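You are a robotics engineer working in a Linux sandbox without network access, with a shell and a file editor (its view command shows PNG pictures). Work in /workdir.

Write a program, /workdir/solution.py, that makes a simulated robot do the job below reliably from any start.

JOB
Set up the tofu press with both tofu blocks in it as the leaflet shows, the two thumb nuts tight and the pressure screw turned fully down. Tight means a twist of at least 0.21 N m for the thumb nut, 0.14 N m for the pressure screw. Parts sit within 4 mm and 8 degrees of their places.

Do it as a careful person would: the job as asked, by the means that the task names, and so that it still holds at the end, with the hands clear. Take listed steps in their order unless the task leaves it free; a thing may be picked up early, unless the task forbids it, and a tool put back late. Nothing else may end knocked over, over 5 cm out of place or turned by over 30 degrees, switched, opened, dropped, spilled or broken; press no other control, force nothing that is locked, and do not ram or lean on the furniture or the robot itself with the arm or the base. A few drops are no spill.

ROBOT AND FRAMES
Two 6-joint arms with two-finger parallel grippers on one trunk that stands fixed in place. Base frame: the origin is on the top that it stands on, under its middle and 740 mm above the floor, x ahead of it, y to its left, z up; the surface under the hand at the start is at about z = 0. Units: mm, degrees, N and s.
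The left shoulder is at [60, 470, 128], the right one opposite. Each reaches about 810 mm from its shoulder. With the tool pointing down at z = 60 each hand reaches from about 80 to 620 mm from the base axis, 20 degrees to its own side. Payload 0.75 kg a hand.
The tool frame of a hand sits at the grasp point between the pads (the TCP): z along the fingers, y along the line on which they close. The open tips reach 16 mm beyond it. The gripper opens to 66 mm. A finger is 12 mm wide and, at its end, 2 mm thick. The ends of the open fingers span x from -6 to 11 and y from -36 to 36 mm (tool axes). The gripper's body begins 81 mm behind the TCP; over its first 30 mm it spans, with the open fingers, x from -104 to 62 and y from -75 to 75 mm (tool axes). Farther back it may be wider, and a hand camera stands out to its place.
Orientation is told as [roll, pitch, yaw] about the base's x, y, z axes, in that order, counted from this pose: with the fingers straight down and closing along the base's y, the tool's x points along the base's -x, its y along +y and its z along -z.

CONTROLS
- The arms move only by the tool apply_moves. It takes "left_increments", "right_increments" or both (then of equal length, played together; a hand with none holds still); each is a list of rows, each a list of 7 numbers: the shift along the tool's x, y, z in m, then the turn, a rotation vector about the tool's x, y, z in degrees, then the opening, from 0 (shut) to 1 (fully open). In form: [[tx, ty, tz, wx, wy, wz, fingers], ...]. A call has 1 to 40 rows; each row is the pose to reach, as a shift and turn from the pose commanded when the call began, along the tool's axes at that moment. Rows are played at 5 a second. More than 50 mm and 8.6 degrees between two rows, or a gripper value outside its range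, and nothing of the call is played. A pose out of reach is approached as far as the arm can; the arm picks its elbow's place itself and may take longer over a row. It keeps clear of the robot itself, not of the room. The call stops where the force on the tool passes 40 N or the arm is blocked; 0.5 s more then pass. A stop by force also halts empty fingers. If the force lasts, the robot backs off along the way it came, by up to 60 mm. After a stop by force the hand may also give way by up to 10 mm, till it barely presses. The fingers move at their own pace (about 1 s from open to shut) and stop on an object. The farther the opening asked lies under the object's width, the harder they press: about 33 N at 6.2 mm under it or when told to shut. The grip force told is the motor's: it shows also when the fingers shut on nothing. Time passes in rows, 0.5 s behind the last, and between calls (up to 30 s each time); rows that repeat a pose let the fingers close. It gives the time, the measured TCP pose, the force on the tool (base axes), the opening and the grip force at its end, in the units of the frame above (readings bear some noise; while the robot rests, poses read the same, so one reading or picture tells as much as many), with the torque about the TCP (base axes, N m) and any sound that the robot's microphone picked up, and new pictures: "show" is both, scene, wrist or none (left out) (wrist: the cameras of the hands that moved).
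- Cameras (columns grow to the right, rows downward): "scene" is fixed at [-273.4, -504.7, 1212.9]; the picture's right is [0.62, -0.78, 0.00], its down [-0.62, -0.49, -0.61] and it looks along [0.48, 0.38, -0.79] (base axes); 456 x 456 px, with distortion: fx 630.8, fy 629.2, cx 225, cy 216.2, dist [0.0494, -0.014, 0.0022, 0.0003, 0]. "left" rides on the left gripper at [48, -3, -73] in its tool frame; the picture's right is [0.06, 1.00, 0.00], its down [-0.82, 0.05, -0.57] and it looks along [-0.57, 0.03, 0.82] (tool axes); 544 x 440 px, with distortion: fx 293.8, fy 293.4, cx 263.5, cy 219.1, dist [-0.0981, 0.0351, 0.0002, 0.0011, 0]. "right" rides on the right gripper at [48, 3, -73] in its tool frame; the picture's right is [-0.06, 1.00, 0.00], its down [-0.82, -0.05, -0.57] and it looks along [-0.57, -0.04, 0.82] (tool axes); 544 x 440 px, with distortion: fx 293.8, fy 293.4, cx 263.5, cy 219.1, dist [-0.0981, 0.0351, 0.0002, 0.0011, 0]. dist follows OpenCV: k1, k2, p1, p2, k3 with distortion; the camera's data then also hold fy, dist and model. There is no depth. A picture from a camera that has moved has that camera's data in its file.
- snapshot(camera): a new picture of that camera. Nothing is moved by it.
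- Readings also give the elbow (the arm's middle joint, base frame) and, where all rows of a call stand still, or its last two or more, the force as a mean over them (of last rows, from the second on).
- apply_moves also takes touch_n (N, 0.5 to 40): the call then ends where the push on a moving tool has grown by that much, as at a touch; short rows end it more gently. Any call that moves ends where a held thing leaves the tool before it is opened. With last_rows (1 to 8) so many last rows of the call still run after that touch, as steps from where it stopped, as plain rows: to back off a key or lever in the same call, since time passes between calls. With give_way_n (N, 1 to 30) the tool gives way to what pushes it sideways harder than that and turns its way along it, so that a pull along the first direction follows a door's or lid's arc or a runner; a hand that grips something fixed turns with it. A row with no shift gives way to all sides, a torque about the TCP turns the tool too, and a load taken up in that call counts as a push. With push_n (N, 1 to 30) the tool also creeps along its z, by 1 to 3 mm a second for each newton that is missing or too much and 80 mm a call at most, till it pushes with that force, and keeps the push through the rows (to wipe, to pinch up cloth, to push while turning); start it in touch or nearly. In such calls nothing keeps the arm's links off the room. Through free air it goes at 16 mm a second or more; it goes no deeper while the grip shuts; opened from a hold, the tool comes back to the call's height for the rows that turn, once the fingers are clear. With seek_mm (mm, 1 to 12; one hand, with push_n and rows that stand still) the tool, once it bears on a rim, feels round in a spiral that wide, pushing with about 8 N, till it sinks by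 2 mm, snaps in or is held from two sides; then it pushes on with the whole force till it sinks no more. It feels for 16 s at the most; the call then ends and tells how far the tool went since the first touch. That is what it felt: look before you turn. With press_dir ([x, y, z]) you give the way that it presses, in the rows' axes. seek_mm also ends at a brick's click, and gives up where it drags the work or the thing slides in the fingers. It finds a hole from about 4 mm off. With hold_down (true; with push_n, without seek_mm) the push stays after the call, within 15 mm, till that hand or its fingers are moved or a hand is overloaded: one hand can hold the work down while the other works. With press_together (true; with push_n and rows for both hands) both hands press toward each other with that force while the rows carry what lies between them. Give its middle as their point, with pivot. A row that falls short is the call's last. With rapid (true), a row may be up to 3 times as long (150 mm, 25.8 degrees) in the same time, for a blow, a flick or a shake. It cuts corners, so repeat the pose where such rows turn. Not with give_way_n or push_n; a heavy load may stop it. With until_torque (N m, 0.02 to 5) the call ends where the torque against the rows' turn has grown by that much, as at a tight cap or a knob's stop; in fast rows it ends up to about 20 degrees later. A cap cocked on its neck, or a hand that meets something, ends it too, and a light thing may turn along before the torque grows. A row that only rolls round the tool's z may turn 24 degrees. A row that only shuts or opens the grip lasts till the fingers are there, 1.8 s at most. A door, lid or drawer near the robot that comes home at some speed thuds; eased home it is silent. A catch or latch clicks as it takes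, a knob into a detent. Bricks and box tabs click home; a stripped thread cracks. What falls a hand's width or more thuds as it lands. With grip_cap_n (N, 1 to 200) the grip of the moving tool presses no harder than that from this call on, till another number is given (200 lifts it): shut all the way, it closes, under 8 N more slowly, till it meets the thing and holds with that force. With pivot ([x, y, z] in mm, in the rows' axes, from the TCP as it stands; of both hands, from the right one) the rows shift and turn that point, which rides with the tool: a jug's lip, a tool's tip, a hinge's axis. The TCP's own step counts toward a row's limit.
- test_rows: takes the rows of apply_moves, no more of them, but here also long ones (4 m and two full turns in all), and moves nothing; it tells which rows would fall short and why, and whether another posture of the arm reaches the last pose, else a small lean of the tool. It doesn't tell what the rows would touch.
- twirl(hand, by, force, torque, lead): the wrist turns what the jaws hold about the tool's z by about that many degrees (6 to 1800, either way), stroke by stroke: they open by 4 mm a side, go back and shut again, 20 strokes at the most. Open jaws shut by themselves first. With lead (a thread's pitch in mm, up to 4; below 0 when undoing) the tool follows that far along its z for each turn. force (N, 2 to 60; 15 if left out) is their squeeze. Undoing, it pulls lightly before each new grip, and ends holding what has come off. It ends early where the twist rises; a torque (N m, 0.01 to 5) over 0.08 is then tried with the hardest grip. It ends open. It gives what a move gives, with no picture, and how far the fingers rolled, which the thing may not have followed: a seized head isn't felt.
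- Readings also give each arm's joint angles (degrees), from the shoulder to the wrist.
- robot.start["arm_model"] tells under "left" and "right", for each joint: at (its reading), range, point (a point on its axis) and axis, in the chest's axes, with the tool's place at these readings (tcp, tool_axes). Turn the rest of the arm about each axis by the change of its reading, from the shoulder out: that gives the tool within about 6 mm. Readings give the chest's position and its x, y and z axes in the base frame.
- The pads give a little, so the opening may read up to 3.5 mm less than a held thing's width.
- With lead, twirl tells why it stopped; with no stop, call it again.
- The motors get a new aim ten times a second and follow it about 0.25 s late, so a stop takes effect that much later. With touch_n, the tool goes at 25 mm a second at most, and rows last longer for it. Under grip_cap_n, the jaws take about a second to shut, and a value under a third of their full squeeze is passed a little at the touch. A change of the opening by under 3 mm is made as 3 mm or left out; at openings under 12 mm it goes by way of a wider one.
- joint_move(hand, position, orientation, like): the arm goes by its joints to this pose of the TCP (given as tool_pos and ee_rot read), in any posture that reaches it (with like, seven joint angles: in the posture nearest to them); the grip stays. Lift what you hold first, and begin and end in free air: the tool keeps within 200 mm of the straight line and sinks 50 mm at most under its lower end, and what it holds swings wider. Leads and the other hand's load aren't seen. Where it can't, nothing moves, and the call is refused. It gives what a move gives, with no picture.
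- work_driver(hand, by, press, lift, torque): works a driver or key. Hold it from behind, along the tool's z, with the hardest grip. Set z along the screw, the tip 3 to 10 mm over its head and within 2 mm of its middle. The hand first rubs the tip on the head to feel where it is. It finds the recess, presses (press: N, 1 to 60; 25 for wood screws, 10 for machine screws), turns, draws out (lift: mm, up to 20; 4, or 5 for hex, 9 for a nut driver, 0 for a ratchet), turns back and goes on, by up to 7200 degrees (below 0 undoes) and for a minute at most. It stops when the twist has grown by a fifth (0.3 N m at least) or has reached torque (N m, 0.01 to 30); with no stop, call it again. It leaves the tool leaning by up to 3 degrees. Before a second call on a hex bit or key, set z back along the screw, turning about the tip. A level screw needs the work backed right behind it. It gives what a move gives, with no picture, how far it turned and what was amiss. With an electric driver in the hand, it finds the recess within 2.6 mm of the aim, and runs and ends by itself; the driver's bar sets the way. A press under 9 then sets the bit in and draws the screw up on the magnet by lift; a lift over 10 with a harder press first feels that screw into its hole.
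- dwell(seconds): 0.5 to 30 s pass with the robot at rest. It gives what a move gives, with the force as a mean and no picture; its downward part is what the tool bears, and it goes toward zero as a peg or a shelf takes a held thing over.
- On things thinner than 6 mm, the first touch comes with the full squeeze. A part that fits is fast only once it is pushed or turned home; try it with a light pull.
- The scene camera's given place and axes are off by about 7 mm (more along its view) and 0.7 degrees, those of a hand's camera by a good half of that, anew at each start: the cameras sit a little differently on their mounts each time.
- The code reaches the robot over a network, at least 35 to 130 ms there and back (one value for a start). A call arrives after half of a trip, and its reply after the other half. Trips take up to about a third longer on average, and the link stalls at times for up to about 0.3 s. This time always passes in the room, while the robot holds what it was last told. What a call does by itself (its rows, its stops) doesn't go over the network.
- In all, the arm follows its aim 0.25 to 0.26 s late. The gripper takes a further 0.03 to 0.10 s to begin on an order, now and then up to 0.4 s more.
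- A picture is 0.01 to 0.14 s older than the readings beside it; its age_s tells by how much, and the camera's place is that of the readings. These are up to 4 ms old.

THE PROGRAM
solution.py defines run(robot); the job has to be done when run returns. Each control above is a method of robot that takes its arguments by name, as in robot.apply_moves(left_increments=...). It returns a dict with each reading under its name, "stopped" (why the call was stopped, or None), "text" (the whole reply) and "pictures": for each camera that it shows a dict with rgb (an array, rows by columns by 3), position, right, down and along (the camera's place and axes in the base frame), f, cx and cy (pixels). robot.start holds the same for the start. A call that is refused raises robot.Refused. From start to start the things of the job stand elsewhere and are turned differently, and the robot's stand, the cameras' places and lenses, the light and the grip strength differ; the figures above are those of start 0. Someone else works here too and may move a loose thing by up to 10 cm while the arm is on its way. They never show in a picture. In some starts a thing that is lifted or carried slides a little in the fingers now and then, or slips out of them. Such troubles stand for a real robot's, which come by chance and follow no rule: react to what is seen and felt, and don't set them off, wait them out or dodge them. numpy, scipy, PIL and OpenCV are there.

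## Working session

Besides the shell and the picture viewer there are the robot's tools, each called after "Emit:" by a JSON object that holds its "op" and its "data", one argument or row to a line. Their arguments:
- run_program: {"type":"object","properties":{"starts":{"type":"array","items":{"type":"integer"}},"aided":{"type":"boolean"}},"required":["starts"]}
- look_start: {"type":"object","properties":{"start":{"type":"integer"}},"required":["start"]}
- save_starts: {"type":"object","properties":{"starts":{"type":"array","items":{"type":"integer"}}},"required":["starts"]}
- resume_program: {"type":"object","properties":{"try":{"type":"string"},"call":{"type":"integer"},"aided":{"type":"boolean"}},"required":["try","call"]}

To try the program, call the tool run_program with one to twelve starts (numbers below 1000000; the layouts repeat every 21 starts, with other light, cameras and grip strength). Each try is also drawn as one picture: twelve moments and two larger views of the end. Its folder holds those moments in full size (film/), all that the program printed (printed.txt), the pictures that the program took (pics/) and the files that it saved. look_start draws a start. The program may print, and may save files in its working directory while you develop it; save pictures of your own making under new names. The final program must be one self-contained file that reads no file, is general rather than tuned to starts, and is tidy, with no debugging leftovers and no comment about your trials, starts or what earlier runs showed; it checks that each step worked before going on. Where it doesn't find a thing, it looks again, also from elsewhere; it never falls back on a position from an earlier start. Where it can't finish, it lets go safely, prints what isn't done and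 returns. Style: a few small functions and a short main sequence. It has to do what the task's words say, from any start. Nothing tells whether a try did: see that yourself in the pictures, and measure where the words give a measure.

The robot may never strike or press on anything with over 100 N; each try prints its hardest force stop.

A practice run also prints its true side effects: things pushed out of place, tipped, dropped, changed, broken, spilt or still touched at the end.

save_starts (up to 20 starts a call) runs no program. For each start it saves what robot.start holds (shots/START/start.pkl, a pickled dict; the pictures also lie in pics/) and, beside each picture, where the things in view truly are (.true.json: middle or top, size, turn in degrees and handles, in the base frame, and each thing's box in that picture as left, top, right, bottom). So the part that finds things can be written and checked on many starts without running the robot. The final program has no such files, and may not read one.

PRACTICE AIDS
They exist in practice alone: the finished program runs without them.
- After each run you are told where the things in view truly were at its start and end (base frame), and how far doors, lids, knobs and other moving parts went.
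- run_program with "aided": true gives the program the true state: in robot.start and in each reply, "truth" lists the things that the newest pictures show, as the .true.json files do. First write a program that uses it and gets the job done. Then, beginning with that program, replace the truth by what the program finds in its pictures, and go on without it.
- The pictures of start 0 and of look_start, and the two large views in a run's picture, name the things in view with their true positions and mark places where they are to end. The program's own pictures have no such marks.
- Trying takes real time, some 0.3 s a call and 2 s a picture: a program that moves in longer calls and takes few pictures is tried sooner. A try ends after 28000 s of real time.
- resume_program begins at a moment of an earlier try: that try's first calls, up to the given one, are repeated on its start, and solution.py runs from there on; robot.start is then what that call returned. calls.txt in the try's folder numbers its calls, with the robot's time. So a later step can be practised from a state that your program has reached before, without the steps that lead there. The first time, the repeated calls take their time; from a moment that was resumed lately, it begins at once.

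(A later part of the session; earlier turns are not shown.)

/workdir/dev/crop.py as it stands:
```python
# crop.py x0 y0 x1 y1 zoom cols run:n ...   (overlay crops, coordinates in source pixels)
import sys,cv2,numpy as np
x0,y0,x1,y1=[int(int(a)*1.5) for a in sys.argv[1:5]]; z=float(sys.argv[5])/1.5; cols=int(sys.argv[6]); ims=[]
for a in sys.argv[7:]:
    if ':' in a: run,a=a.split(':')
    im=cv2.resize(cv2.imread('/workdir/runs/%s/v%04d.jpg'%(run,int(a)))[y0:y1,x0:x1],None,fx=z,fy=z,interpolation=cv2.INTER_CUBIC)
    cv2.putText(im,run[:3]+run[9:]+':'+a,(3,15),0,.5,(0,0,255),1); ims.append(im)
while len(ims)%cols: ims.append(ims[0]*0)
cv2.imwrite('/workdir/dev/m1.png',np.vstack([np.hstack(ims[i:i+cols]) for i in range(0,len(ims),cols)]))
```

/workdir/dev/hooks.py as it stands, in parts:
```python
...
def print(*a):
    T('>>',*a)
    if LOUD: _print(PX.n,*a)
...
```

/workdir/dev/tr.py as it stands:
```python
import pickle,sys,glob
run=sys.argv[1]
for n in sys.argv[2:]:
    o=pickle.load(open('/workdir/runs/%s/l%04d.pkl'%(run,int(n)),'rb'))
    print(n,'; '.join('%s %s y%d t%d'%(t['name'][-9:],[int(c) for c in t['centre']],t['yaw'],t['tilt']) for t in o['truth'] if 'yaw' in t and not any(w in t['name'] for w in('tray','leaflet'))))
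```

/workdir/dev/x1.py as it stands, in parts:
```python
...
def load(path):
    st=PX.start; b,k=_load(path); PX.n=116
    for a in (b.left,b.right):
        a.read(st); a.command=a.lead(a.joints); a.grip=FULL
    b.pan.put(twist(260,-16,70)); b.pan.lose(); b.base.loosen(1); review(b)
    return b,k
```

```bash
cd /workdir; cat src/b_vision.py; cat dev/hooks.py; cat dev/build.sh; cat dev/t.sh
```

```text
# ---------------------------------------------------------------- pictures

TIP, FINGER_TINT = 16.6, (.09, 0, -.18)
FINGER = np.array([[13.8, 16, -15.4], [7.4, 1.9, 16.6], [7.4, 0, 16.6],
                   [-2.4, -.1, 16.6], [-17.8, 4.2, -25.4]])


class View:
    """One picture of a wrist camera; poses are counted in the camera's axes."""

    def __init__(self, picture):
        self.image = (picture['rgb'].astype(np.float32) / 255) ** 2.2
        self.logs = np.log(cv2.GaussianBlur(picture['rgb'].astype(np.float32), (0, 0), .8) + 12)
        self.focal = np.array([picture['f'], picture.get('fy', picture['f'])])
        self.centre = np.array([picture['cx'], picture['cy']])
        self.lens = picture['dist']
        self.free = np.pad(np.ones(np.subtract(self.image.shape[:2], 8), np.uint8), 4)
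        self.maps = {}

    def pixels(self, points):
        depth = np.maximum(points[..., 2], 1e-3)
        x, y = points[..., 0] / depth, points[..., 1] / depth
        r = np.minimum(x * x + y * y, 4)
        k1, k2, p1, p2, k3 = self.lens
        scale = 1 + r * (k1 + r * (k2 + r * k3)) + 2 * (p1 * y + p2 * x)
        return np.stack([x * scale + p2 * r, y * scale + p1 * r], -1) * self.focal + self.centre

    def cells(self, points):
        pixels = np.clip(self.pixels(points) + .5, 0, np.subtract(self.free.shape[::-1], 1))
        return pixels[..., 1].astype(int), pixels[..., 0].astype(int)

    def mask_fingers(self, mount, opening):
        corners = np.r_[[FINGER[0] + [0, 70, 0]], FINGER, [1.6 * FINGER[4] - .6 * FINGER[3]]]
        outline = np.concatenate([np.linspace(a, b, 6) for a, b in zip(corners, corners[1:])])
        for side in (1, -1):
            pixels = self.pixels(apply(inv(mount), (outline + [0, opening / 2, 0]) * [1, side, 1]))
            pixels = np.r_[pixels, [[pixels[-1, 0], 2000], [pixels[0, 0], 2000]]].astype(np.int32)
            cv2.fillPoly(self.free, [pixels], 0)
            cv2.polylines(self.free, [pixels], True, 0, 7)

    def balance_colour(self):
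        """Takes out the cast that the masked fingers show."""
        red, green, blue = np.median(self.logs[self.free == 0], 0)
        self.logs -= np.clip(.8 * (np.array([red, green, blue]) - green - FINGER_TINT), -.1, .1)

    def edges_within(self, reach):
        if reach not in self.maps:
            disc = cv2.getStructuringElement(cv2.MORPH_ELLIPSE, (2 * reach + 1,) * 2)
            self.maps[reach] = np.array([cv2.dilate(one, disc) for one in self.edges_within(0)]) if reach else self.edges()
        return self.maps[reach]

    def edges(self):
        """For sixteen directions, how surely such an edge runs through each pixel."""
        mean = self.logs.mean(2, keepdims=True)
        vivid = mean + 2.5 * (self.logs - mean)
        gx, gy = (cv2.Sobel(vivid, -1, *order, scale=1 / 8) for order in ((1, 0), (0, 1)))
        ways = 1j * gx - gy
        doubled, rising = (ways ** 2).mean(2), ways.mean(2)
        sure = self.free / (abs(doubled) + .025 ** 2) / (abs(doubled) + 1e-9)
        turns = np.exp(-1j * np.pi / 8 * np.arange(16)).astype(np.complex64)
        return np.uint8([255 * sure * np.maximum((doubled * turn ** 2).real, 0) ** 2
                         * ((rising * turn).real > 0) for turn in turns])

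    def brightness(self, points):
        return np.median(self.logs[..., 1][self.cells(points)], 1)

    def likeness(self, colour, points, unseen=0.):
        """How well the picture has this colour at each row of points, 0 to 1."""
        cells = self.cells(points)
        red, green, blue = np.moveaxis(self.logs[cells], -1, 0)
        off = (np.stack([green, red - green, blue - green], -1) - colour[0]) / colour[1]
        free = self.free[cells]
        return ((free / (1 + (off ** 2).sum(-1) / 6)).sum(1) + .75 * unseen) / (free.sum(1) + .75)

    def rate(self, sight, poses, reach, samples=150):
        """How well edges and colour fit the sight at each of these poses, 0 to 1."""
        thinned = slice(None, None, len(sight.points) // samples + 1)
        points = apply(poses, sight.points[thinned])
        ahead = sight.tangents[thinned] @ poses[:, :3, :3].swapaxes(1, 2)
        way = ahead[..., :2] * points[..., 2:] - points[..., :2] * ahead[..., 2:]
        bins = np.rint(np.arctan2(way[..., 1], way[..., 0]) * 8 / np.pi).astype(int)
        cells, maps = self.cells(points), self.edges_within(reach)
        edges = np.maximum(maps[(bins % 16, *cells)], maps[((bins + 8) % 16, *cells)] * sight.doubts[thinned])
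        free = self.free[cells]
        count = .85 * free.sum(1) + .15 * free.shape[1] + 1
        return .7 * (edges * free).sum(1) / 255 / count + .3 * self.likeness(sight.colour, apply(poses, sight.spots), .6)

    def polish(self, shape, pose, spread, covers=()):
        """The best rating and pose near this pose; spread is a covariance of the search."""
        root = np.linalg.cholesky(spread + 1e-6 * np.eye(6)).T
        scale, best = self.focal[0] / norm(pose[:3, 3]), np.zeros(6)
        blur = np.sqrt(np.trace(spread[:3, :3])) * scale / 3
        for width in (1, .5, .25, .15, .08):
            steps = best + RANDOM.normal(size=(300, 6)) * width * (np.arange(300) > 0)[:, None]
            sight = shape.seen_from(pose @ twist(*best @ root), covers)
            ratings = self.rate(sight, pose @ twists(steps @ root), int(min(blur * width, 6)))
            best = steps[(ratings - .003 * (steps ** 2).sum(1)).argmax()]
        pose = pose @ twist(*best @ root)
        return self.rate(shape.seen_from(pose, covers), pose[None], 1 + int(1.6 * shape.blur * scale))[0], pose

    def edge_offsets(self, pixels, normals, doubts, reach):
        """Distance along each normal to the nearest clear edge, and that edge's contrast."""
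        steps = np.arange(-reach - 1, reach + 1.01, .5)
        line = pixels[:, None] + steps[:, None] * normals[:, None]
        profile = sum(cv2.remap(self.image, np.float32(line + k * normals[:, None, ::-1] * [1, -1]),
                                None, cv2.INTER_CUBIC, borderMode=cv2.BORDER_REPLICATE)
                      for k in (-1, 0, 1))
        change = profile[:, 2:] - profile[:, :-2]
        slope = norm(change, axis=2) * np.where(change.sum(2) > 0, 1, doubts[:, None] ** 2)
        before, peak, after, steps = slope[:, :-2], slope[:, 1:-1], slope[:, 2:], steps[2:-2]
        contrast = peak / (norm(profile[:, 2:-2], axis=2) + .1) * ((peak >= before) & (peak > after))
        best = (np.sqrt(contrast) * np.exp(-(steps / reach) ** 2)).argmax(1)
        before, peak, after, contrast = (a[np.arange(len(best)), best]
                                         for a in (before, peak, after, contrast))
        fine = (before - after) / np.minimum(before - 2 * peak + after, -1e-9)
        return steps[best] + np.clip(fine, -1, 1) / 4, contrast

    def fit(self, edges, blur, pose, expected, spread, reaches=(4, 3, 3, 3)):
        """Draws edges (points, tangents, doubts) onto those of the picture, starting at pose.

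        Gives the pose, the edges' information matrix and gradient there, and the share that fits.
        """
        (points, tangents, doubts), stiffness = edges, inv(spread)
        noise = np.hypot(.3, blur * self.focal[0] / apply(pose, points)[:, 2])
        for reach in reaches:
            pixels = self.pixels(apply(pose, points))
            normals = unit(self.pixels(apply(pose, points + .1 * tangents)) - pixels)[:, ::-1] * [1, -1]
            offsets, contrast = self.edge_offsets(pixels, normals, doubts, reach)
            moved = self.pixels(apply(pose @ twists(.01 * np.eye(6)), points))
            slopes = ((moved - pixels) * normals).sum(-1).T / .01
            clear = np.minimum(contrast / .08, 1) ** 2
            step, pull = np.zeros(6), stiffness @ between(pose, expected)
            for width in np.linspace(reach / 2, 0, 5):
                weights = clear / (1 + ((offsets - slopes @ step) / (noise + width)) ** 2)
                weighted = slopes.T * weights / noise ** 2 / (1 + weights.sum() / 20)
                step = np.linalg.solve(weighted @ slopes + stiffness, weighted @ offsets + pull)
            pose, offsets = pose @ twist(*step), offsets - slopes @ step
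        return pose, weighted @ slopes, weighted @ offsets, np.mean(clear * (abs(offsets) < noise + .7))

    def find_mount(self, given, opening):
        """The camera's true place on the hand, from the outline of the open fingers."""
        pieces = [(np.linspace(.92 * FINGER[a] + .08 * FINGER[b], FINGER[b], 10), FINGER[b] - FINGER[a])
                  for a, b in ((1, 0), (3, 4))]
        pieces.append((np.linspace(FINGER[2], FINGER[3], 7)[1:-1], FINGER[3] - FINGER[2]))
        points = np.concatenate([line for line, _ in pieces]) + [0, opening / 2, 0]
        tangents = unit(np.concatenate([0 * line + way for line, way in pieces]))
        points, tangents = (np.r_[a, a * [1, -1, 1]] for a in (points, tangents))
        shifts = np.array(list(product(range(-10, 11), range(-10, 11), range(-20, 21, 2))))
        placed = apply(inv(given), points) + shifts[:, None]
        outward = np.cross(placed.mean(0), tangents @ given[:3, :3])
        outward *= np.repeat([1, -1, -1, -1, 1, 1], [10, 10, 5] * 2)[:, None]
        inner, outer = (self.logs.mean(2)[self.cells(placed + s * .8 * unit(outward))] for s in (-1, 1))
        best = shifts[abs(np.clip(outer - inner, -.5, .5).sum(1)).argmax()]
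        spread = np.diag(np.repeat([5., .2], 3) ** 2)
        edges = points, tangents, np.ones(len(points))
        return inv(self.fit(edges, .05, twist(*best) @ inv(given), inv(given), spread, (6, 3, 2))[0])


# ---------------------------------------------------------------- what is known

Match = namedtuple('Match', 'share rating points fit')
Find = namedtuple('Find', 'rating pose slack')


class Belief:
    """A Kalman filter over the small errors of the arms and of the parts' poses."""

    def __init__(self):
        self.mean, self.spread, self.parts = np.zeros(0), np.zeros((0, 0)), []

    def add(self, sigmas):
        index = len(self.mean) + np.arange(len(sigmas))
        self.mean, self.spread = np.pad(self.mean, (0, len(index))), np.pad(self.spread, (0, len(index)))
        self.forget(index, sigmas)
        return index

    def forget(self, index, sigmas, keep=0.):
        self.mean[index] *= keep
        self.spread[index] *= keep
        self.spread[:, index] *= keep
        self.spread[index, index] += (1 - keep ** 2) * np.square(sigmas)

    def slopes(self, function, mean, index):
        """A pose as a function of the errors, and its Jacobian."""
        pose, jacobian = function(mean), np.zeros((6, len(mean)))
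        for k in index:
            jacobian[:, k] = between(pose, function(mean + .01 * (np.arange(len(mean)) == k))) / .01
        return pose, jacobian

    def update(self, function, index, measured, information, gradient):
        mean = self.mean
        for _ in range(3):
            pose, jacobian = self.slopes(function, mean, index)
            gain = self.spread @ jacobian.T @ inv(np.eye(6) + information @ jacobian @ self.spread @ jacobian.T)
            off = between(measured, pose) + jacobian @ (self.mean - mean)
            mean = self.mean + gain @ (gradient - information @ off)
        spread = self.spread - gain @ information @ jacobian @ self.spread
        self.mean, self.spread = mean, (spread + spread.T) / 2


class Part:
    """A thing of the job: lying somewhere, held by an arm, or set on another part."""

    def __init__(self, belief, name, shape):
        self.belief, self.name, self.shape = belief, name, shape
        self.index, self.anchor, self.carrier = belief.add(np.ones(6)), None, None
        self.lost_at, self.taken_with, self.missed_with = None, None, []
        belief.parts.append(self)

    def put(self, anchor, sigmas=None, carrier=None, slack=LYING):
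        """Takes anchor as the pose on the carrier; slack is how it may shift there by mishap."""
        self.anchor, self.carrier, self.slack = anchor, carrier, np.array(slack, float)
        self.pivot = twist(z=TIP - 4) if isinstance(carrier, Arm) else twist(*anchor[:3, 3])
        self.belief.forget(self.index, self.slack if sigmas is None else sigmas)

    @property
    def known(self):
        return self.anchor is not None and (not isinstance(self.carrier, Part) or self.carrier.known)

    def lose(self):
        self.lost_at, self.anchor, self.carrier = self.pose(), None, None

    def loosen(self, share):
        self.belief.spread[self.index, self.index] += (share * self.slack) ** 2

    def indices(self):
        return np.r_[self.index, self.carrier.indices()] if isinstance(self.carrier, Part) else self.index

    def local(self, mean=None):
        errors = (self.belief.mean if mean is None else mean)[self.index]
        return self.pivot @ twist(*errors) @ inv(self.pivot) @ self.anchor

    def pose(self, mean=None):
        return self.carrier.pose(mean) @ self.local(mean) if self.carrier else self.local(mean)

    def look(self):
        squeezed = self.shape is TOFU and isinstance(self.carrier, Arm)
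        return tofu_shape(round(self.carrier.opening)) if squeezed else self.shape


def observe(arm, view, part):
    """Corrects the belief by the part's edges; false if the part isn't about where it was."""
    belief, index = arm.belief, np.r_[arm.index, part.indices()]
    covers = [(other.look(), inv(arm.camera()) @ other.pose()) for other in belief.parts
              if other.known and other is not part]

    def relative(mean):
        return inv(arm.camera(mean)) @ part.pose(mean)

    def match_as(shape, spread):
        rating, pose = view.polish(shape, expected, 2 * spread, covers)
        sight = shape.seen_from(pose, covers)
        shown = view.free[view.cells(apply(pose, sight.points))] > 0
        if shown.sum() < 10 or rating < .48:
            return Match(0, rating, shown.sum(), None)
        *fit, share = view.fit([values[shown] for values in sight[:3]], shape.blur, pose, expected, spread)
        return Match(share, rating, shown.sum(), fit)

    def match(spread):
        lit = match_as(part.look(), spread)
        shaded = match_as(part.look().in_shade(), spread) if lit.share < .75 else lit
        return shaded if shaded.share > max(lit.share + .1, .65) else lit

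    expected, jacobian = belief.slopes(relative, belief.mean, index)
    spread = jacobian @ belief.spread @ jacobian.T + 1e-4 * np.eye(6)
    slack = 4 * jacobian[:, part.index] * part.slack ** 2 @ jacobian[:, part.index].T
    best = match(spread)
    if best.share < .9:
        moved = match(spread + slack)
        clear = moved.share > .6 and moved.rating > .54 and moved.points > 20
        if clear and moved.share + moved.rating > best.share + best.rating + .1 + 4 / moved.points:
            best = moved
            part.loosen(2)
    if best.share > .5:
        belief.update(relative, index, *best.fit)
    return best.share > .5


def search(arm, view, shape, rest, middle, allowed):
    """The best rating and pose of a shape that rests in this way around middle, where allowed."""
    into, step = inv(arm.camera()), max(2.5, shape.radius / 9)
    grid = np.array(list(product(np.arange(-260, 260, step), repeat=2))) + middle
    near = into @ twists(np.c_[grid, np.zeros((len(grid), 4))]) @ rest.pose
    spots, halo = apply(near, shape.spots), near[:, None, :3, 3] + np.pad(ring(rest.halo), ((0, 0), (0, 1)))
    stands_out = not rest.halo or view.brightness(halo) > view.brightness(spots) + .4
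    grid = grid[allowed(grid) & stands_out & (view.likeness(shape.colour, spots) > .17)]
    reach = int(step * view.focal[0] / norm(apply(into, np.r_[middle, 0])) * .6 + .5)
    seeds = []
    for turn in rest.turns:
        poses = np.tile(twist(rz=turn) @ rest.pose, (len(grid), 1, 1))
        poses[:, :2, 3] += grid
        poses = into @ poses
        poses = poses[view.likeness(shape.colour, apply(poses, shape.spots)) > .25]
        if len(poses):
            ratings = np.concatenate([view.rate(shape.seen_from(some[len(some) // 2]), some, min(reach, 8), 60)
                                      for some in np.array_split(poses, len(poses) // 1500 + 1)])
            seeds += [(ratings[k], poses[k]) for k in np.argsort(-ratings)[:200 // len(rest.turns)]]
    picks = []
    for _, pose in sorted(seeds, key=lambda seed: -seed[0]):
        if all(norm(between(pose, other)) > 4 * step for other in picks) and len(picks) < 8:
            picks.append(pose)
    spread = np.diag(np.square(rest.slack)) * (step / 5) ** 2
    rating, pose = max((view.polish(shape, pose, spread) for pose in picks),
                       key=lambda found: found[0], default=(0, np.eye(4)))
    return Find(rating, inv(into) @ pose, rest.slack)

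# ================= development hooks
import pickle, traceback, time, os
np.set_printoptions(precision=1,suppress=True,linewidth=200)
exec(open('/workdir/dev/viz.py').read())
class Proxy:
    def __init__(s,r): s.r=r; s.n=0; s.start=r.start; s.Refused=r.Refused; s.truth=[]; s.out=open('trace.txt','w')
    def __getattr__(s,k):
        f=getattr(s.r,k)
        def g(**kw):
            s.n+=1; rep=f(**kw); s.truth=rep.get('truth') or s.truth
            if k=='snapshot': s.pic=rep['pictures'][kw['camera']]
            elif k=='test_rows': T('test',rep['text'][:400])
            else:
                h=kw.get('hand') or ('left' if 'left_increments' in kw else 'right')
                extra=[l for l in rep['text'].split('\n') if not l.startswith(('t:','stops so','left_','right_','chest','left joints','right joints'))]
                T(k[:5],h[0],np.array(rep[h+'_tool_pos']),'F',np.array(rep[h+'_ft_force']),'M',rep[h+'_moment'][2],'op',rep[h+'_opening'],rep[h+'_grasp_force'],{a:b for a,b in kw.items() if 'incr' not in a and a!='hand'} or '',*extra)
            return rep
        return g
PX=None
def T(*a): _print(PX.n,*a,file=PX.out,flush=True)
_print=print
def print(*a):
    T('>>',*a)
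    if LOUD: _print(PX.n,*a)
Q=[]
_polish=View.polish; _fit=View.fit
def polish(*a): r=_polish(*a); Q.append('r%.2f'%r[0]); return r
def fit(*a): r=_fit(*a); Q.append('s%.2f/%d'%(r[3],len(a[1][0]))); return r
View.polish=polish; View.fit=fit
_observe=observe
def observe(arm,view,part):
    Q.clear(); b4=part.local(); ok=_observe(arm,view,part)
    if ok or Q!=['r0.18']*2: T('   obs',part.name,ok,*Q,'shift',between(b4,part.local()),'at',part.pose()[:3,3])
    return ok
_lower=lower
def lower(arm,place,h,*a):
    r=_lower(arm,place,h,*a); T('>> lowered',arm.held.name,h,(arm.held.pose()-seated(place))[:3,3],between(arm.held.pose(),seated(place))[3:]); return r
_offset=offset
def offset(arm,part,place):
    r=_offset(arm,part,place); T('>> off',part.name,r); return r
_regrip=regrip
_strain=strain
def strain(arm,f): r=_strain(arm,f); T('>> strain',round(r,2)); return r
def regrip(arm,part,place,*a):
    r=_regrip(arm,part,place,*a); T('>> regrip',(part.pose()-seated(place))[:3,3]); return r
_posts=posts_of
def posts_of(b): r=_posts(b); T('   posts',r.ravel()); return r
_glide=Arm.glide
def glide(s,goal,point=ORIGIN,way=-UP):
    r=_glide(s,goal,point,way); T('   glide',r,apply(goal,point)-apply(s.pose(),point),between(s.pose(),goal)[3:]); return r
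Arm.glide=glide
_search=search
def search(arm,view,shape,*a):
    r=_search(arm,view,shape,*a); T('   search',[k for k,v in globals().items() if v is shape][0],round(r[0],2),r[1][:3,3]); return r
_look=Arm.look; LAST=[]
def flush():
    while LAST:
        arm,view,n,pic,truth=LAST.pop(); pickle.dump(dict(n=n,pic=pic,truth=truth,side=arm.side,cam=arm.camera(),tcp=arm.pose(),mount=arm.mount,opening=arm.opening,parts=[(p.name,p.pose(),isinstance(p.carrier,Arm)) for p in arm.belief.parts if p.known]),open('l%04d.pkl'%n,'wb')); cv2.imwrite('v%04d.jpg'%n,draw(arm,view,arm.belief.parts,1.5),[1,85])
def look(s):
    flush(); v=_look(s); T('   bias',s.belief.mean[s.bias],s.belief.mean[s.sag][3:5]); LAST.append((s,v,PX.n,PX.pic,PX.truth)); return v
Arm.look=look
_play=Arm.play
def play(s,*a,**k): flush(); return _play(s,*a,**k)
Arm.play=play
NAMES='BASE PAN MOLD TOFU PLATE BAR WASHER NUT SCREW HOLDER'.split()
def save(b,k):
    st={'n':PX.n,'k':k,'working':b.working and b.working.side,'mean':b.left.belief.mean,'spread':b.left.belief.spread,
        'arms':[{a:v for a,v in vars(x).items() if a not in('robot','belief','held','hold')} for x in(b.left,b.right)],
        'parts':[{a:((getattr(v,'side',None) or b.left.belief.parts.index(v)+1) if a=='carrier' and v else v) for a,v in vars(p).items() if a not in('belief','shape')} for p in b.left.belief.parts]}
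    try: pickle.dump(st,open('ck%d.pkl'%k,'wb'))
    except Exception as e: _print('ck',e)
def load(path):
    st=pickle.load(open(path,'rb')); PX.start=pickle.load(open('/workdir/shots/0/start.pkl','rb')); b=Bench(PX); B=b.left.belief
    B.mean,B.spread=st['mean'],st['spread']
    if 'sag' not in st['arms'][0]:
        for d,x in zip(st['arms'],(b.left,b.right)): d['sag']=B.add([.01,.01,.01,1,1,.01]); d['index']=np.r_[d['index'],d['sag']]; d['load']=x.torques(d['joints'])
    for x,d in zip((b.left,b.right),st['arms']): vars(x).update(d)
    for p,d in zip(B.parts,st['parts']):
        vars(p).update(d)
        if isinstance(p.carrier,str): p.carrier=getattr(b,p.carrier); p.carrier.held=p
        elif p.carrier: p.carrier=B.parts[p.carrier-1]
    b.working=st.get('working') and getattr(b,st['working'])
    PX.n=st['n']; return b,st['k']
def run(robot):
    global PX; PX=Proxy(robot); T0=time.time()
    import cProfile; PROF=cProfile.Profile(time.process_time) if os.path.exists('/workdir/dev/PROF') else None
    if PROF: PROF.enable()
    b,k0=load(RESUME) if RESUME else (Bench(PX),0)
    try:
        for k,(name,step) in list(enumerate(steps(b)))[k0:STOP]:
            save(b,k); print('== step',k,name)
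            if not manage(b,name,step): break
        save(b,STOP); print('== end')
        if 'after' in globals(): after(b)
        elif STOP==99:
            for arm in (b.left,b.right): succeeds('withdrawing',withdraw,arm)
    except Exception: _print(PX.n,traceback.format_exc()[-700:])
    flush(); T('   cpu',time.process_time(),'wall',time.time()-T0); _print('last step',k,name,'calls',PX.n)
    if PROF: PROF.disable(); PROF.dump_stats('prof.out')
#!/bin/bash
# usage: build.sh [stop] [resume.pkl] [extra.py]
cd /workdir; cat src/[a-e]_*.py > solution.py
echo "STOP=${1:-99}; RESUME='${2:+/workdir/$2}'; LOUD=${LOUD:-1}" >> solution.py
cat dev/hooks.py $3 >> solution.py
[ -n "$2" ] && python3 -c "import pickle;print('resume at call',pickle.load(open('$2','rb'))['n'])"
python3 -m py_compile solution.py
#!/bin/bash
# t.sh run from to [width]
awk -v a=$2 -v b=$3 '$1>=a && $1<=b' /workdir/runs/$1/trace.txt | grep -v bias | cut -c1-${4:-150}
```

```bash
cd /workdir; grep -n "== step 11" runs/051_start132/trace.txt; dev/t.sh 051_start132 620 700 170
```

```text
988:632 >> == step 11 pressure screw
620 apply r [151.8 -12.7 151.5] F [0.7 1.  2.3] M 0.05 op 48.2 0.0 
620    glide True [-1.   0.1 -0.3] [-0.5 -0.2  0.1]
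621 apply r [151.5 -13.7 150.9] F [0.5 0.4 4.9] M 0.09 op 27.4 33.0 {'grip_cap_n': 200}
622 apply r [151.5 -13.7 150.9] F [0.3 0.1 4.5] M 0.09 op 27.4 33.1 
622 >> regrip [-0.1 -0.4 -0.6]
623 apply r [151.5 -13.7 150.9] F [-0.8 -4.7  2.2] M 0.31 op 27.4 33.0 
624 apply r [151.5 -13.7 150.9] F [-0.7 -3.9  0.7] M 0.36 op 27.4 33.3 
625 apply r [151.6 -13.6 150.9] F [ 0.4 -1.6  2.2] M 0.33 op 27.4 32.9 
626 apply r [151.6 -13.6 150.9] F [ 1.2 -3.2  2.3] M 0.39 op 27.4 33.5 
627 apply r [151.6 -13.6 150.9] F [ 0.3 -3.9  2.3] M 0.41 op 27.4 33.1 
628 apply r [151.6 -13.6 150.9] F [ 0.3 -4.6  1.4] M 0.45 op 27.4 33.6 
628 >> strain 0.36
629 apply r [151.4 -13.6 150.5] F [ 0.2 -0.3  1.4] M 0.07 op 48.4 0.1 
630 apply r [152.5 -14.2 185.5] F [-1.  -3.7 -3.4] M 0.02 op 48.4 0.1 
631 apply r [152.9 -13.4 186.5] F [1.  2.8 1.3] M 0.0 op 66.1 0.0 
632    obs base True r0.77 s1.00/78 shift [ 0.4  0.7 -0.   0.   0.  -0.2] at [241.1 -22.   -0.6]
632    obs cross bar True r0.61 s0.86/55 r0.62 s0.92/55 shift [-0.  0.  0.  0.  0. -0.] at [240.7 -21.6 113.1]
632    obs thumb nut True r0.90 s0.94/60 shift [ 0.3 -0.5 -0.   0.  -0.  -2.1] at [149.9  -9.5 133.4]
632 >> off thumb nut [ 0.3 -0.5 -0.   0.  -0.  -2.1]
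632 >> == step 11 pressure screw
633 apply r [ 310.8 -297.5  264.8] F [ 1.5  2.1 -1.3] M 0.08 op 66.1 0.0 
634    obs screw holder True r0.90 s1.00/94 shift [0. 0. 0. 0. 0. 0.] at [ 433.  -308.5    3.3]
634    search SCREW 0.75 [ 567.3 -212.9   23.7]
634    search SCREW 0.77 [ 566.  -215.6   24.3]
634    search SCREW 0.58 [ 538.9 -225.9   53.4]
635 apply r [ 487.  -258.   209.9] F [-6.1 -2.4 -1.2] M 0.07 op 66.1 0.1 
636    search SCREW 0.82 [ 571.7 -212.9   22. ]
636    search SCREW 0.81 [ 576.3 -209.4   20.8]
636    search SCREW 0.6 [ 559.  -217.3   51.9]
636    obs pressure screw True r0.81 s0.87/81 r0.81 s0.86/84 shift [ 0.3  0.4  0.3 -1.3 -0.7 -0.2] at [ 571.5 -212.4   21.7]
637 test every row is in reach
638 apply r [ 536.1 -255.3   91.4] F [0.6 0.7 3. ] M -0.05 op 66.1 0.0 
639    obs pressure screw True r0.80 s0.83/83 r0.77 s0.82/83 shift [ 0.2 -0.4  0.2 -0.8 -1.1 -1.3] at [ 572.  -212.5   21.5]
640 apply r [ 543.6 -250.7   55.4] F [ 0.8 -1.1  2.2] M -0.09 op 30.0 0.1 
641    obs pressure screw True r0.78 s0.83/78 r0.80 s0.86/77 shift [-0.3  0.  -0.1 -0.1 -0.1 -1. ] at [ 571.8 -212.6   21.8]
642 apply r [ 542.3 -248.6   48.8] F [ 8.2  3.2 -1.3] M 0.07 op 24.1 0.0 
643 apply r [ 544.9 -247.3   47. ] F [-5.6 -3.4  0.7] M 0.03 op 24.1 0.0 
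644 apply r [ 546.2 -247.3   41.7] F [-6.8 -2.3  0.6] M 0.05 op 24.1 0.0 
645 apply r [ 547.2 -246.4   37.9] F [-5.5 -3.   1.4] M 0.04 op 24.1 0.2 
646 apply r [ 547.3 -244.5   34.1] F [-4.4 -2.5  0.1] M 0.09 op 24.1 0.0 
647 apply r [ 548.4 -244.3   28.9] F [-6.3 -3.7  1.3] M 0.07 op 24.1 0.1 
647    glide True [ 0.5 -0.3  0.9] [ 0.   0.1 -0.2]
648 apply r [ 549.7 -244.9   29.4] F [-3.4 -2.9  0.6] M 0.09 op 0.0 26.2 {'grip_cap_n': 200}
649 apply r [ 549.8 -244.8   29.5] F [-3.5 -1.8  0.8] M 0.06 op 0.0 25.9 
649 >> pressure screw: the fingers shut to 0 mm on the pressure screw
650 apply l [266.1 427.7 264.4] F [ 0.4  0.6 -0.7] M -0.03 op 66.1 0.1 
651 apply r [ 549.9 -244.6   29.5] F [-2.9 -2.  -0.5] M 0.05 op 12.0 0.1 
652 apply r [ 548.8 -244.6   76.6] F [ 0.3  0.4 -4.2] M 0.0 op 12.0 0.0 
653 apply r [228.  -64.7 232.5] F [-1.9 -7.2 -3.2] M 0.09 op 65.8 0.0 
654    obs base True r0.80 s0.78/267 r0.79 s0.77/271 shift [ 0.5  0.5 -0.1 -0.   0.  -0. ] at [240.6 -22.2  -0.6]
655    obs mold True r0.77 s0.88/224 r0.80 s0.87/224 shift [ 0.  0.  0.  0. -0. -0.] at [241.1 -21.3  26.2]
655    obs cross bar True r0.79 s0.97/172 shift [ 0. -0. -0. -0.  0. -0.] at [240.4 -21.9 113.1]
656 apply r [ 482.8 -257.3  244. ] F [-5.7 -2.6 -3.1] M 0.11 op 65.8 0.0 
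657    obs screw holder False r0.18 r0.18 r0.30 r0.18 shift [ 0.  0.  0.  0. -0.  0.] at [ 433.1 -308.5    3.3]
657    search SCREW 0.75 [ 573.  -213.5   22.5]
657    search SCREW 0.78 [ 576.1 -209.4   21.9]
657    search SCREW 0.64 [ 560.  -216.9   54. ]
658 apply r [ 511.5 -246.2  177.9] F [1.5 0.9 2.5] M -0.12 op 65.8 0.0 
659    search SCREW 0.79 [ 572.5 -213.7   22.5]
659    search SCREW 0.77 [ 574.4 -210.2   24.5]
659    search SCREW 0.57 [ 557.1 -224.    53.9]
659    obs pressure screw True r0.79 s0.73/79 r0.74 s0.79/80 r0.80 s0.76/82 shift [-0.6  0.5 -0.1 -1.7 -1.4  0.6] at [ 572.1 -213.4   23.1]
660 test every row is in reach
661 apply r [ 539.4 -259.2   91.8] F [0.9 0.9 2.1] M -0.04 op 65.8 0.1 
662    obs pressure screw True r0.77 s0.87/82 r0.78 s0.84/82 shift [ 1.8 -1.3  0.9 -0.8 -1.  -0.2] at [ 573.6 -213.5   21.3]
663 apply r [ 547.4 -253.6   53.9] F [ 1.7 -0.1  2.7] M -0.05 op 29.7 0.0 
664    obs pressure screw True r0.75 s0.89/78 r0.80 s0.82/74 shift [-0.3 -0.1 -0.2 -0.1  0.1  0.5] at [ 573.5 -213.7   21.6]
665 apply r [ 547.1 -251.4   48.8] F [-6.7 -2.4  0.3] M -0.02 op 23.8 0.0 
666 apply r [ 548.  -249.9   46.1] F [-5.8 -1.8  0.3] M -0.03 op 23.8 0.0 
667 apply r [ 549.2 -249.3   41.8] F [-6.5 -2.   0.5] M -0.06 op 23.8 0.0 
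668 apply r [ 549.3 -246.9   37.3] F [-5.7 -2.6  0.4] M 0.1 op 23.8 0.0 
669 apply r [ 550.5 -246.3   33.9] F [-4.3 -2.2  0.7] M -0.02 op 23.8 0.1 
670 apply r [ 552.  -244.8   29.7] F [-3.9 -2.5  0.2] M -0.06 op 23.8 0.0 
670    glide True [-1.1 -0.5 -0.4] [-0.2  0.6  0.4]
671 apply r [ 551.7 -244.5   29.4] F [-4.9 -2.2  1.2] M -0.08 op 0.0 25.8 {'grip_cap_n': 200}
672 apply r [ 551.7 -244.4   29.4] F [-5.5 -2.3  1.8] M -0.01 op 0.0 25.9 
672 >> pressure screw: the fingers shut to 0 mm on the pressure screw
673 apply l [266.1 427.7 264.4] F [ 0.5 -0.7 -0.2] M -0.02 op 66.1 0.1 
674 apply r [ 551.6 -243.9   29.6] F [-1.4 -0.8 -1.3] M -0.03 op 12.0 0.1 
675 apply r [ 550.6 -244.6   74.4] F [ 1.1 -0.4 -3.6] M 0.03 op 12.0 0.1 
676 apply r [226.5 -64.7 231.8] F [-2.  -6.5 -3.3] M 0.07 op 65.8 0.0 
677    obs base True r0.79 s0.77/268 r0.79 s0.77/266 shift [ 0.4  0.1 -0.  -0.   0.   0. ] at [240.7 -22.5  -0.7]
678    obs mold True r0.78 s0.90/224 r0.78 s0.90/224 shift [-0.  0. -0.  0. -0.  0.] at [241.1 -21.6  26.2]
678    obs cross bar True r0.80 s0.95/170 shift [ 0.  0. -0. -0.  0. -0.] at [240.4 -22.1 113. ]
679 apply r [ 484.9 -258.   244.1] F [-7.2 -3.1 -3.6] M 0.06 op 65.8 0.1 
680    obs screw holder False r0.18 r0.18 r0.18 r0.18 shift [ 0.  0.  0.  0. -0. -0.] at [ 433.  -308.6    3.4]
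680    search SCREW 0.81 [ 580.8 -216.1   22.5]
680    search SCREW 0.79 [ 582.6 -213.7   24.3]
680    search SCREW 0.7 [ 562.9 -223.6   52.9]
681 apply r [ 515.6 -252.1  178.9] F [1.6 0.5 2.2] M -0.04 op 65.8 0.0 
682    search SCREW 0.83 [ 581.8 -216.7   21.1]
682    search SCREW 0.83 [ 584.7 -213.4   21.4]
682    search SCREW 0.59 [ 559.  -228.    52.9]
682    obs pressure screw True r0.82 s0.91/80 shift [ 0.8  0.5  0.3  2.1 -2.6 -0.6] at [ 584.8 -212.7   20.8]
683 test every row is in reach
684 apply r [ 576.2 -219.5   90.2] F [-0.1 -0.1  1.6] M 0.04 op 65.8 0.1 
685    obs pressure screw True r0.85 s0.94/90 shift [ 0.4  0.1  0.6 -0.2  0.6  0.7] at [ 585.3 -212.2   20.6]
686 apply r [ 582.4 -214.9   58.8] F [-4.2 -1.9  2.2] M -0.06 op 57.7 0.1 
687    obs pressure screw True r0.86 s0.96/73 shift [ 0.7  0.2 -0.4 -0.   0.6 -0.4] at [ 585.1 -212.2   19.8]
688 apply r [ 582.5 -215.6   54.6] F [-0.3  0.3  4.5] M 0.1 op 51.8 0.1 
689 apply r [ 582.  -216.2   50.2] F [ 0.  -0.2  4.6] M 0.01 op 51.8 0.0 
690 apply r [ 582.6 -216.    45. ] F [-1.5 -0.2  5.2] M -0.01 op 51.8 0.1 
691 apply r [ 583.5 -216.    45.1] F [-5.1 -2.7  6.9] M 0.1 op 51.8 0.1 
692 apply r [ 585.6 -215.1   44.3] F [-5.  -1.6  9.6] M 0.26 op 51.8 0.1 
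692    glide False [ -0.8  -0.9 -16.8] [0.1 1.8 0.1]
692 >> pressure screw: the fingers could not get round the pressure screw
693 apply l [266.1 427.7 264.4] F [0.4 0.2 0.4] M 0.0 op 66.1 0.1 
694 apply r [ 585.4 -214.6   44.8] F [-4.2 -1.5 10.1] M 0.32 op 63.8 0.0 
695 apply r [ 581.9 -216.3   73.2] F [-2.2 -0.9 -1.9] M -0.07 op 63.8 0.2 
696 apply r [228.7 -61.9 235.1] F [-2.5 -7.8 -4.2] M 0.05 op 63.8 0.0 
697    obs base True r0.80 s0.78/249 r0.80 s0.78/256 shift [-0.2  0.1 -0.  -0.   0.   0. ] at [240.9 -22.5  -0.7]
698    obs mold True r0.79 s0.89/224 r0.79 s0.89/224 shift [ 0.  0.  0.  0. -0. -0.] at [241.3 -21.6  26.2]
698    obs cross bar True r0.81 s0.96/170 shift [ 0. -0. -0. -0.  0. -0.] at [240.6 -22.1 113. ]
699 apply r [ 496.1 -257.8  244.9] F [-6.2 -3.7 -4.1] M 0.06 op 63.8 0.1 
700    obs screw holder False r0.18 r0.18 r0.18 r0.18 shift [-0.  0.  0.  0.  0.  0.] at [ 433.1 -308.6    3.4]
700    search SCREW 0.84 [ 580.6 -217.8   23. ]
700    search SCREW 0.77 [ 585.6 -213.5   20.7]
700    search SCREW 0.7 [ 563.3 -224.6   54.6]
```

```bash
cd /workdir; python3 dev/crop.py 100 100 716 660 0.8 3 051_start132:636 051_start132:639 051_start132:641 051_start132:664 051_start132:685 051_start132:687; python3 dev/tr.py 051_start132 636 641 664 687 | cut -c1-250; dev/t.sh 051_start132 700 730 170
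```

```text
636 ress base [241, -21, 71] y-8 t0; drip pan [240, -21, 32] y-9 t0; tofu mold [241, -20, 57] y-9 t0; ofu block [266, -24, 54] y-9 t0; ofu block [215, -16, 54] y-8 t0; ing plate [241, -19, 89] y-9 t0; cross bar [240, -20, 120] y171 t0; on washer [331
641 ress base [241, -21, 71] y-8 t0; drip pan [240, -21, 32] y-9 t0; tofu mold [241, -20, 57] y-9 t0; ofu block [266, -24, 54] y-9 t0; ofu block [215, -16, 54] y-8 t0; ing plate [241, -19, 89] y-9 t0; cross bar [240, -20, 120] y171 t0; on washer [331
664 ress base [241, -21, 71] y-8 t0; drip pan [240, -21, 32] y-9 t0; tofu mold [241, -20, 57] y-9 t0; ofu block [266, -24, 54] y-9 t0; ofu block [215, -16, 54] y-8 t0; ing plate [241, -19, 89] y-9 t0; cross bar [240, -20, 120] y171 t0; on washer [331
687 ress base [241, -21, 71] y-8 t0; drip pan [240, -21, 32] y-9 t0; tofu mold [241, -20, 57] y-9 t0; ofu block [266, -24, 54] y-9 t0; ofu block [215, -16, 54] y-8 t0; ing plate [241, -19, 89] y-9 t0; cross bar [240, -20, 120] y171 t0; on washer [331
700    obs screw holder False r0.18 r0.18 r0.18 r0.18 shift [-0.  0.  0.  0.  0.  0.] at [ 433.1 -308.6    3.4]
700    search SCREW 0.84 [ 580.6 -217.8   23. ]
700    search SCREW 0.77 [ 585.6 -213.5   20.7]
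700    search SCREW 0.7 [ 563.3 -224.6   54.6]
701 apply r [ 514.9 -251.8  178.9] F [0.7 0.4 2.8] M 0.05 op 63.8 0.1 
702    search SCREW 0.8 [ 580.6 -216.8   21.5]
702    search SCREW 0.82 [ 585.9 -213.3   20.2]
702    search SCREW 0.56 [ 560.2 -228.    52.5]
702    obs pressure screw True r0.82 s0.93/80 shift [-1.6  0.8 -0.5 -2.8  1.1  1.1] at [ 584.5 -213.3   21.5]
703 test every row is in reach
704 apply r [ 578.4 -221.6   98.9] F [3.9 2.1 2.4] M -0.06 op 63.8 0.0 
705    obs pressure screw True r0.87 s0.89/90 r0.88 s0.98/76 shift [ 1.2  0.   0.9 -0.2  0.7  2.5] at [ 585.5 -212.5   20.7]
706 apply r [ 583.6 -219.7   48.3] F [-10.6  -4.4  -1.8] M -0.06 op 57.7 0.1 
707    obs pressure screw True r0.84 s0.97/82 shift [-0.  -0.   0.2  0.1  0.1  0.6] at [ 585.6 -212.5   20.8]
708 apply r [ 585.3 -218.2   44.3] F [1.5 1.6 1.9] M -0.09 op 51.8 0.2 
709 apply r [ 585.9 -217.9   39.3] F [ 1.1 -1.   2.1] M -0.06 op 51.8 0.0 
710 apply r [ 586.  -216.9   35.9] F [-0.6 -1.   4.9] M -0.06 op 51.8 0.1 
711 apply r [ 584.7 -217.3   31.2] F [-0.1  0.6  1.9] M -0.1 op 51.8 0.0 
712 apply r [ 583.8 -217.7   24.8] F [-10.8  -5.    0.2] M -0.05 op 51.8 0.1 
712    glide True [2.1 1.4 5. ] [ 0.1 -0.6 -0.2]
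713 apply r [ 584.  -217.4   25.1] F [-5.9 -3.   1.5] M -0.07 op 38.1 32.8 {'grip_cap_n': 200}
714 apply r [ 584.  -217.3   25.1] F [-5.3 -3.2  1.5] M -0.07 op 38.1 33.3 
715 apply r [ 585.2 -216.9   63.1] F [ 2.8  1.6 -3.3] M 0.06 op 38.1 32.6 
716    obs pressure screw True r0.82 s0.99/61 shift [ 0.1  0.   0.1  0.  -0.  -0. ] at [ 586.9 -211.8   58.8]
717 test every row is in reach
718 apply r [254.7 -38.8 225.6] F [ 3.7  2.8 -0.2] M 0.0 op 38.1 32.9 
719    obs base False r0.23 r0.23 r0.23 r0.29 shift [ 0. -0. -0. -0. -0.  0.] at [241.2 -22.1  -0.7]
719    obs cross bar True r0.66 s0.95/70 shift [ 0.  0. -0.  0. -0. -0.] at [240.3 -21.7 112.9]
719    obs pressure screw True r0.83 s0.96/61 shift [ 0.  0.  0.  0. -0. -0.] at [251.1 -33.3 221. ]
720 apply r [245.3 -26.3 206.1] F [1.3 1.3 1.8] M 0.06 op 38.1 33.0 
721 apply r [248.2 -27.8 202. ] F [0.4 0.6 1.2] M -0.07 op 38.1 32.4 
722 apply r [247.7 -28.1 197.3] F [0.  0.5 2.2] M -0.1 op 38.1 32.9 
723 apply r [247.5 -28.1 193.4] F [-0.4  0.   1.7] M 0.07 op 38.1 33.2 
724 apply r [247.7 -27.7 189.6] F [0.1 0.1 1.9] M 0.1 op 38.1 32.8 
724    glide True [ 0.1 -0.2 -0.2] [-0.1  0.5  0.3]
724 >> lowered pressure screw 29 [-0.  -0.3 29.2] [0.4 0.5 0. ]
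725    obs base False r0.19 r0.19 r0.18 r0.18 shift [-0. -0.  0.  0. -0.  0.] at [240.8 -22.   -0.8]
725    obs cross bar True r0.67 s0.97/46 shift [ 0. -0. -0. -0. -0. -0.] at [240.3 -21.5 112.9]
725    obs pressure screw True r0.85 s0.99/61 shift [ 0.   0.  -0.  -0.  -0.1 -0. ] at [240.8 -22.1 184. ]
726 apply r [248.  -27.9 186.5] F [0.3 0.3 0.9] M 0.09 op 38.1 32.8 
727 apply r [247.9 -28.  182.7] F [ 0.8 -0.8  1.3] M 0.05 op 38.1 33.0 
728 apply r [247.4 -27.3 175.5] F [1.3 1.  1. ] M 0.12 op 38.1 32.3 
728    glide True [ 1.  -0.4  2.2] [-0.3  1.  -0. ]
728 >> lowered pressure screw 17 [-0.5 -0.3 14.7] [0.  1.  0.3]
729 apply r [247.6 -26.3 172.4] F [0.9 1.  1.8] M 0.03 op 38.1 33.4 
730 apply r [246.9 -26.8 171. ] F [-2.   0.4  5.3] M -0.08 op 38.1 32.6 
```

View /workdir/dev/m1.png

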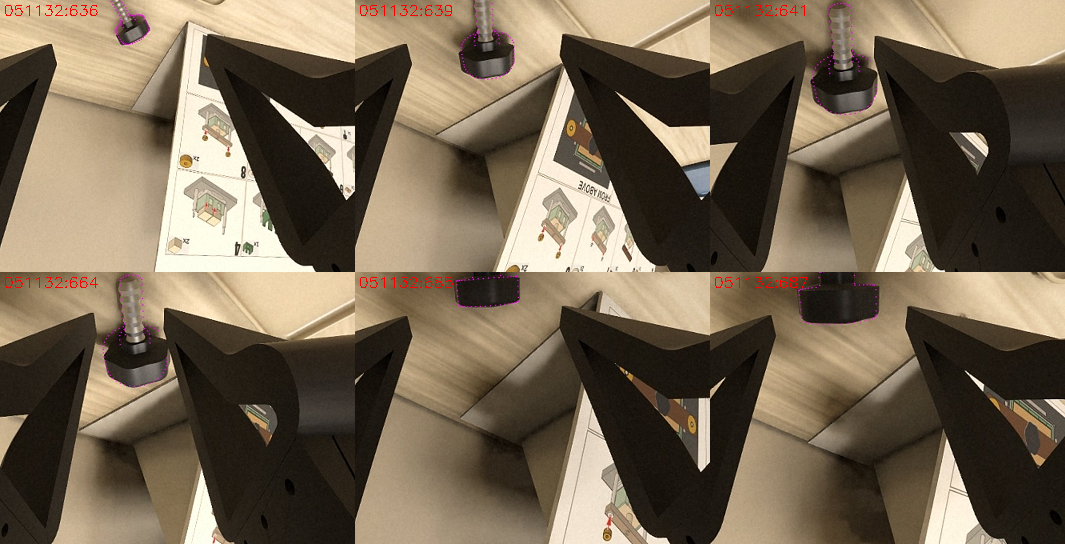

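```bash
cd /workdir; cat dev/tr.py; python3 - <<'E'
import pickle,numpy as np
np.set_printoptions(precision=2,suppress=True)
for n in (636,641,664,687,707):
    d=pickle.load(open('runs/051_start132/l%04d.pkl'%n,'rb'))
    for t in d['truth']:
        if 'screw' in str(t.get('name')) : print(n,t)
    for name,p,h in d['parts']:
        if name=='pressure screw': print('   est',p[:3,3],p[:3,2])
E
```

```text
import pickle,sys,glob
run=sys.argv[1]
for n in sys.argv[2:]:
    o=pickle.load(open('/workdir/runs/%s/l%04d.pkl'%(run,int(n)),'rb'))
    print(n,'; '.join('%s %s y%d t%d'%(t['name'][-9:],[int(c) for c in t['centre']],t['yaw'],t['tilt']) for t in o['truth'] if 'yaw' in t and not any(w in t['name'] for w in('tray','leaflet'))))
636 {'name': 'pressure screw', 'centre': [563.0, -227.0, 14.0], 'size': [40.0, 40.0, 57.0], 'yaw': 137.0, 'tilt': 70, 'foot_top_z': [-18.0, 47.0]}
   est [ 571.54 -212.44   21.69] [0.64 0.77 0.01]
641 {'name': 'pressure screw', 'centre': [563.0, -227.0, 14.0], 'size': [40.0, 40.0, 57.0], 'yaw': 137.0, 'tilt': 70, 'foot_top_z': [-18.0, 47.0]}
   est [ 571.83 -212.64   21.8 ] [0.63 0.78 0.03]
664 {'name': 'pressure screw', 'centre': [564.0, -227.0, 14.0], 'size': [40.0, 40.0, 57.0], 'yaw': 137.0, 'tilt': 70, 'foot_top_z': [-18.0, 47.0]}
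   est [ 573.54 -213.73   21.6 ] [0.65 0.76 0.06]
687 {'name': 'pressure screw', 'centre': [569.0, -228.0, 14.0], 'size': [40.0, 40.0, 57.0], 'yaw': 134.0, 'tilt': 71, 'foot_top_z': [-17.0, 46.0]}
   est [ 585.11 -212.16   19.76] [0.7  0.63 0.35]
707 {'name': 'pressure screw', 'centre': [569.0, -228.0, 14.0], 'size': [40.0, 40.0, 57.0], 'yaw': 134.0, 'tilt': 71, 'foot_top_z': [-17.0, 46.0]}
   est [ 585.61 -212.47   20.81] [0.71 0.61 0.35]
```

```bash
cd /workdir; ls shots | sort -n | tr '\n' ' '; python3 - <<'E'
import json,glob
for s in range(0,20):
    seen={}
    for f in glob.glob(f'shots/{s}/pics/*.true.json'):
        j=json.load(open(f))
        L=j if isinstance(j,list) else j.get('things') or list(j.values())[0]
        for t in L:
            if isinstance(t,dict) and t.get('name') in('pressure screw','screw holder','leaflet') or 'holder' in str(t.get('name')) or 'leaflet' in str(t.get('name')): seen[t['name']]=(t.get('centre'),t.get('yaw'),t.get('tilt'))
    print(s,seen)
E
```

```text
0 1 2 3 4 5 6 7 8 9 10 11 12 13 14 15 16 17 18 19 22 27 31 32 34 43 48 53 0 {'pressure screw': ([513.0, -337.0, 24.0], 29.0, 90), 'tofu press leaflet': ([641.0, -15.0, 133.0], -91.0, 0)}
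1 {'pressure screw': ([386.0, -313.0, 24.0], -99.0, 90), 'tofu press leaflet': ([643.0, 184.0, 133.0], -88.0, 0)}
2 {'pressure screw': ([472.0, -305.0, 24.0], -136.0, 90), 'tofu press leaflet': ([650.0, 92.0, 133.0], -90.0, 0)}
3 {'pressure screw': ([517.0, -275.0, 20.0], -176.0, 90), 'tofu press leaflet': ([648.0, -24.0, 133.0], -90.0, 0)}
4 {'pressure screw': ([437.0, -357.0, 24.0], 73.0, 90), 'tofu press leaflet': ([587.0, 45.0, 133.0], -90.0, 0)}
5 {'pressure screw': ([264.0, -133.0, 24.0], 29.0, 90), 'tofu press leaflet': ([649.0, 54.0, 133.0], -89.0, 0)}
6 {'pressure screw': ([563.0, -227.0, 14.0], 137.0, 70), 'tofu press leaflet': ([636.0, 62.0, 133.0], -90.0, 0)}
7 {'pressure screw': ([379.0, -248.0, 24.0], -3.0, 90), 'tofu press leaflet': ([633.0, 134.0, 133.0], -93.0, 0)}
8 {'pressure screw': ([262.0, -381.0, 24.0], -106.0, 90), 'tofu press leaflet': ([644.0, -20.0, 133.0], -90.0, 0)}
9 {'pressure screw': ([268.0, -249.0, 18.0], -70.0, 70), 'tofu press leaflet': ([642.0, -2.0, 133.0], -91.0, 0)}
10 {'pressure screw': ([425.0, -422.0, 30.0], 109.0, 91), 'tofu press leaflet': ([640.0, 23.0, 133.0], -88.0, 0)}
11 {'pressure screw': ([404.0, -358.0, 33.0], -124.0, 0), 'tofu press leaflet': ([643.0, -32.0, 133.0], -89.0, 0)}
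12 {'pressure screw': ([483.0, -95.0, 24.0], 172.0, 90), 'tofu press leaflet': ([641.0, 139.0, 133.0], -90.0, 0)}
13 {'pressure screw': ([113.0, -168.0, 20.0], 159.0, 90), 'tofu press leaflet': ([586.0, 0.0, 133.0], -90.0, 0)}
14 {'pressure screw': ([271.0, -232.0, 18.0], -49.0, 71), 'tofu press leaflet': ([640.0, -7.0, 133.0], -91.0, 0)}
15 {'pressure screw': ([166.0, -201.0, 24.0], 143.0, 90), 'tofu press leaflet': ([586.0, 0.0, 133.0], -90.0, 0)}
16 {'pressure screw': ([457.0, -379.0, 24.0], -96.0, 90), 'tofu press leaflet': ([642.0, 64.0, 133.0], -89.0, 0)}
17 {'pressure screw': ([495.0, -349.0, 24.0], -20.0, 90), 'tofu press leaflet': ([636.0, 0.0, 133.0], -90.0, 0)}
18 {'pressure screw': ([473.0, -316.0, 24.0], -122.0, 90), 'tofu press leaflet': ([642.0, 17.0, 133.0], -89.0, 0)}
19 {'pressure screw': ([283.0, -367.0, 24.0], 89.0, 90), 'tofu press leaflet': ([644.0, 30.0, 133.0], -88.0, 0)}
```

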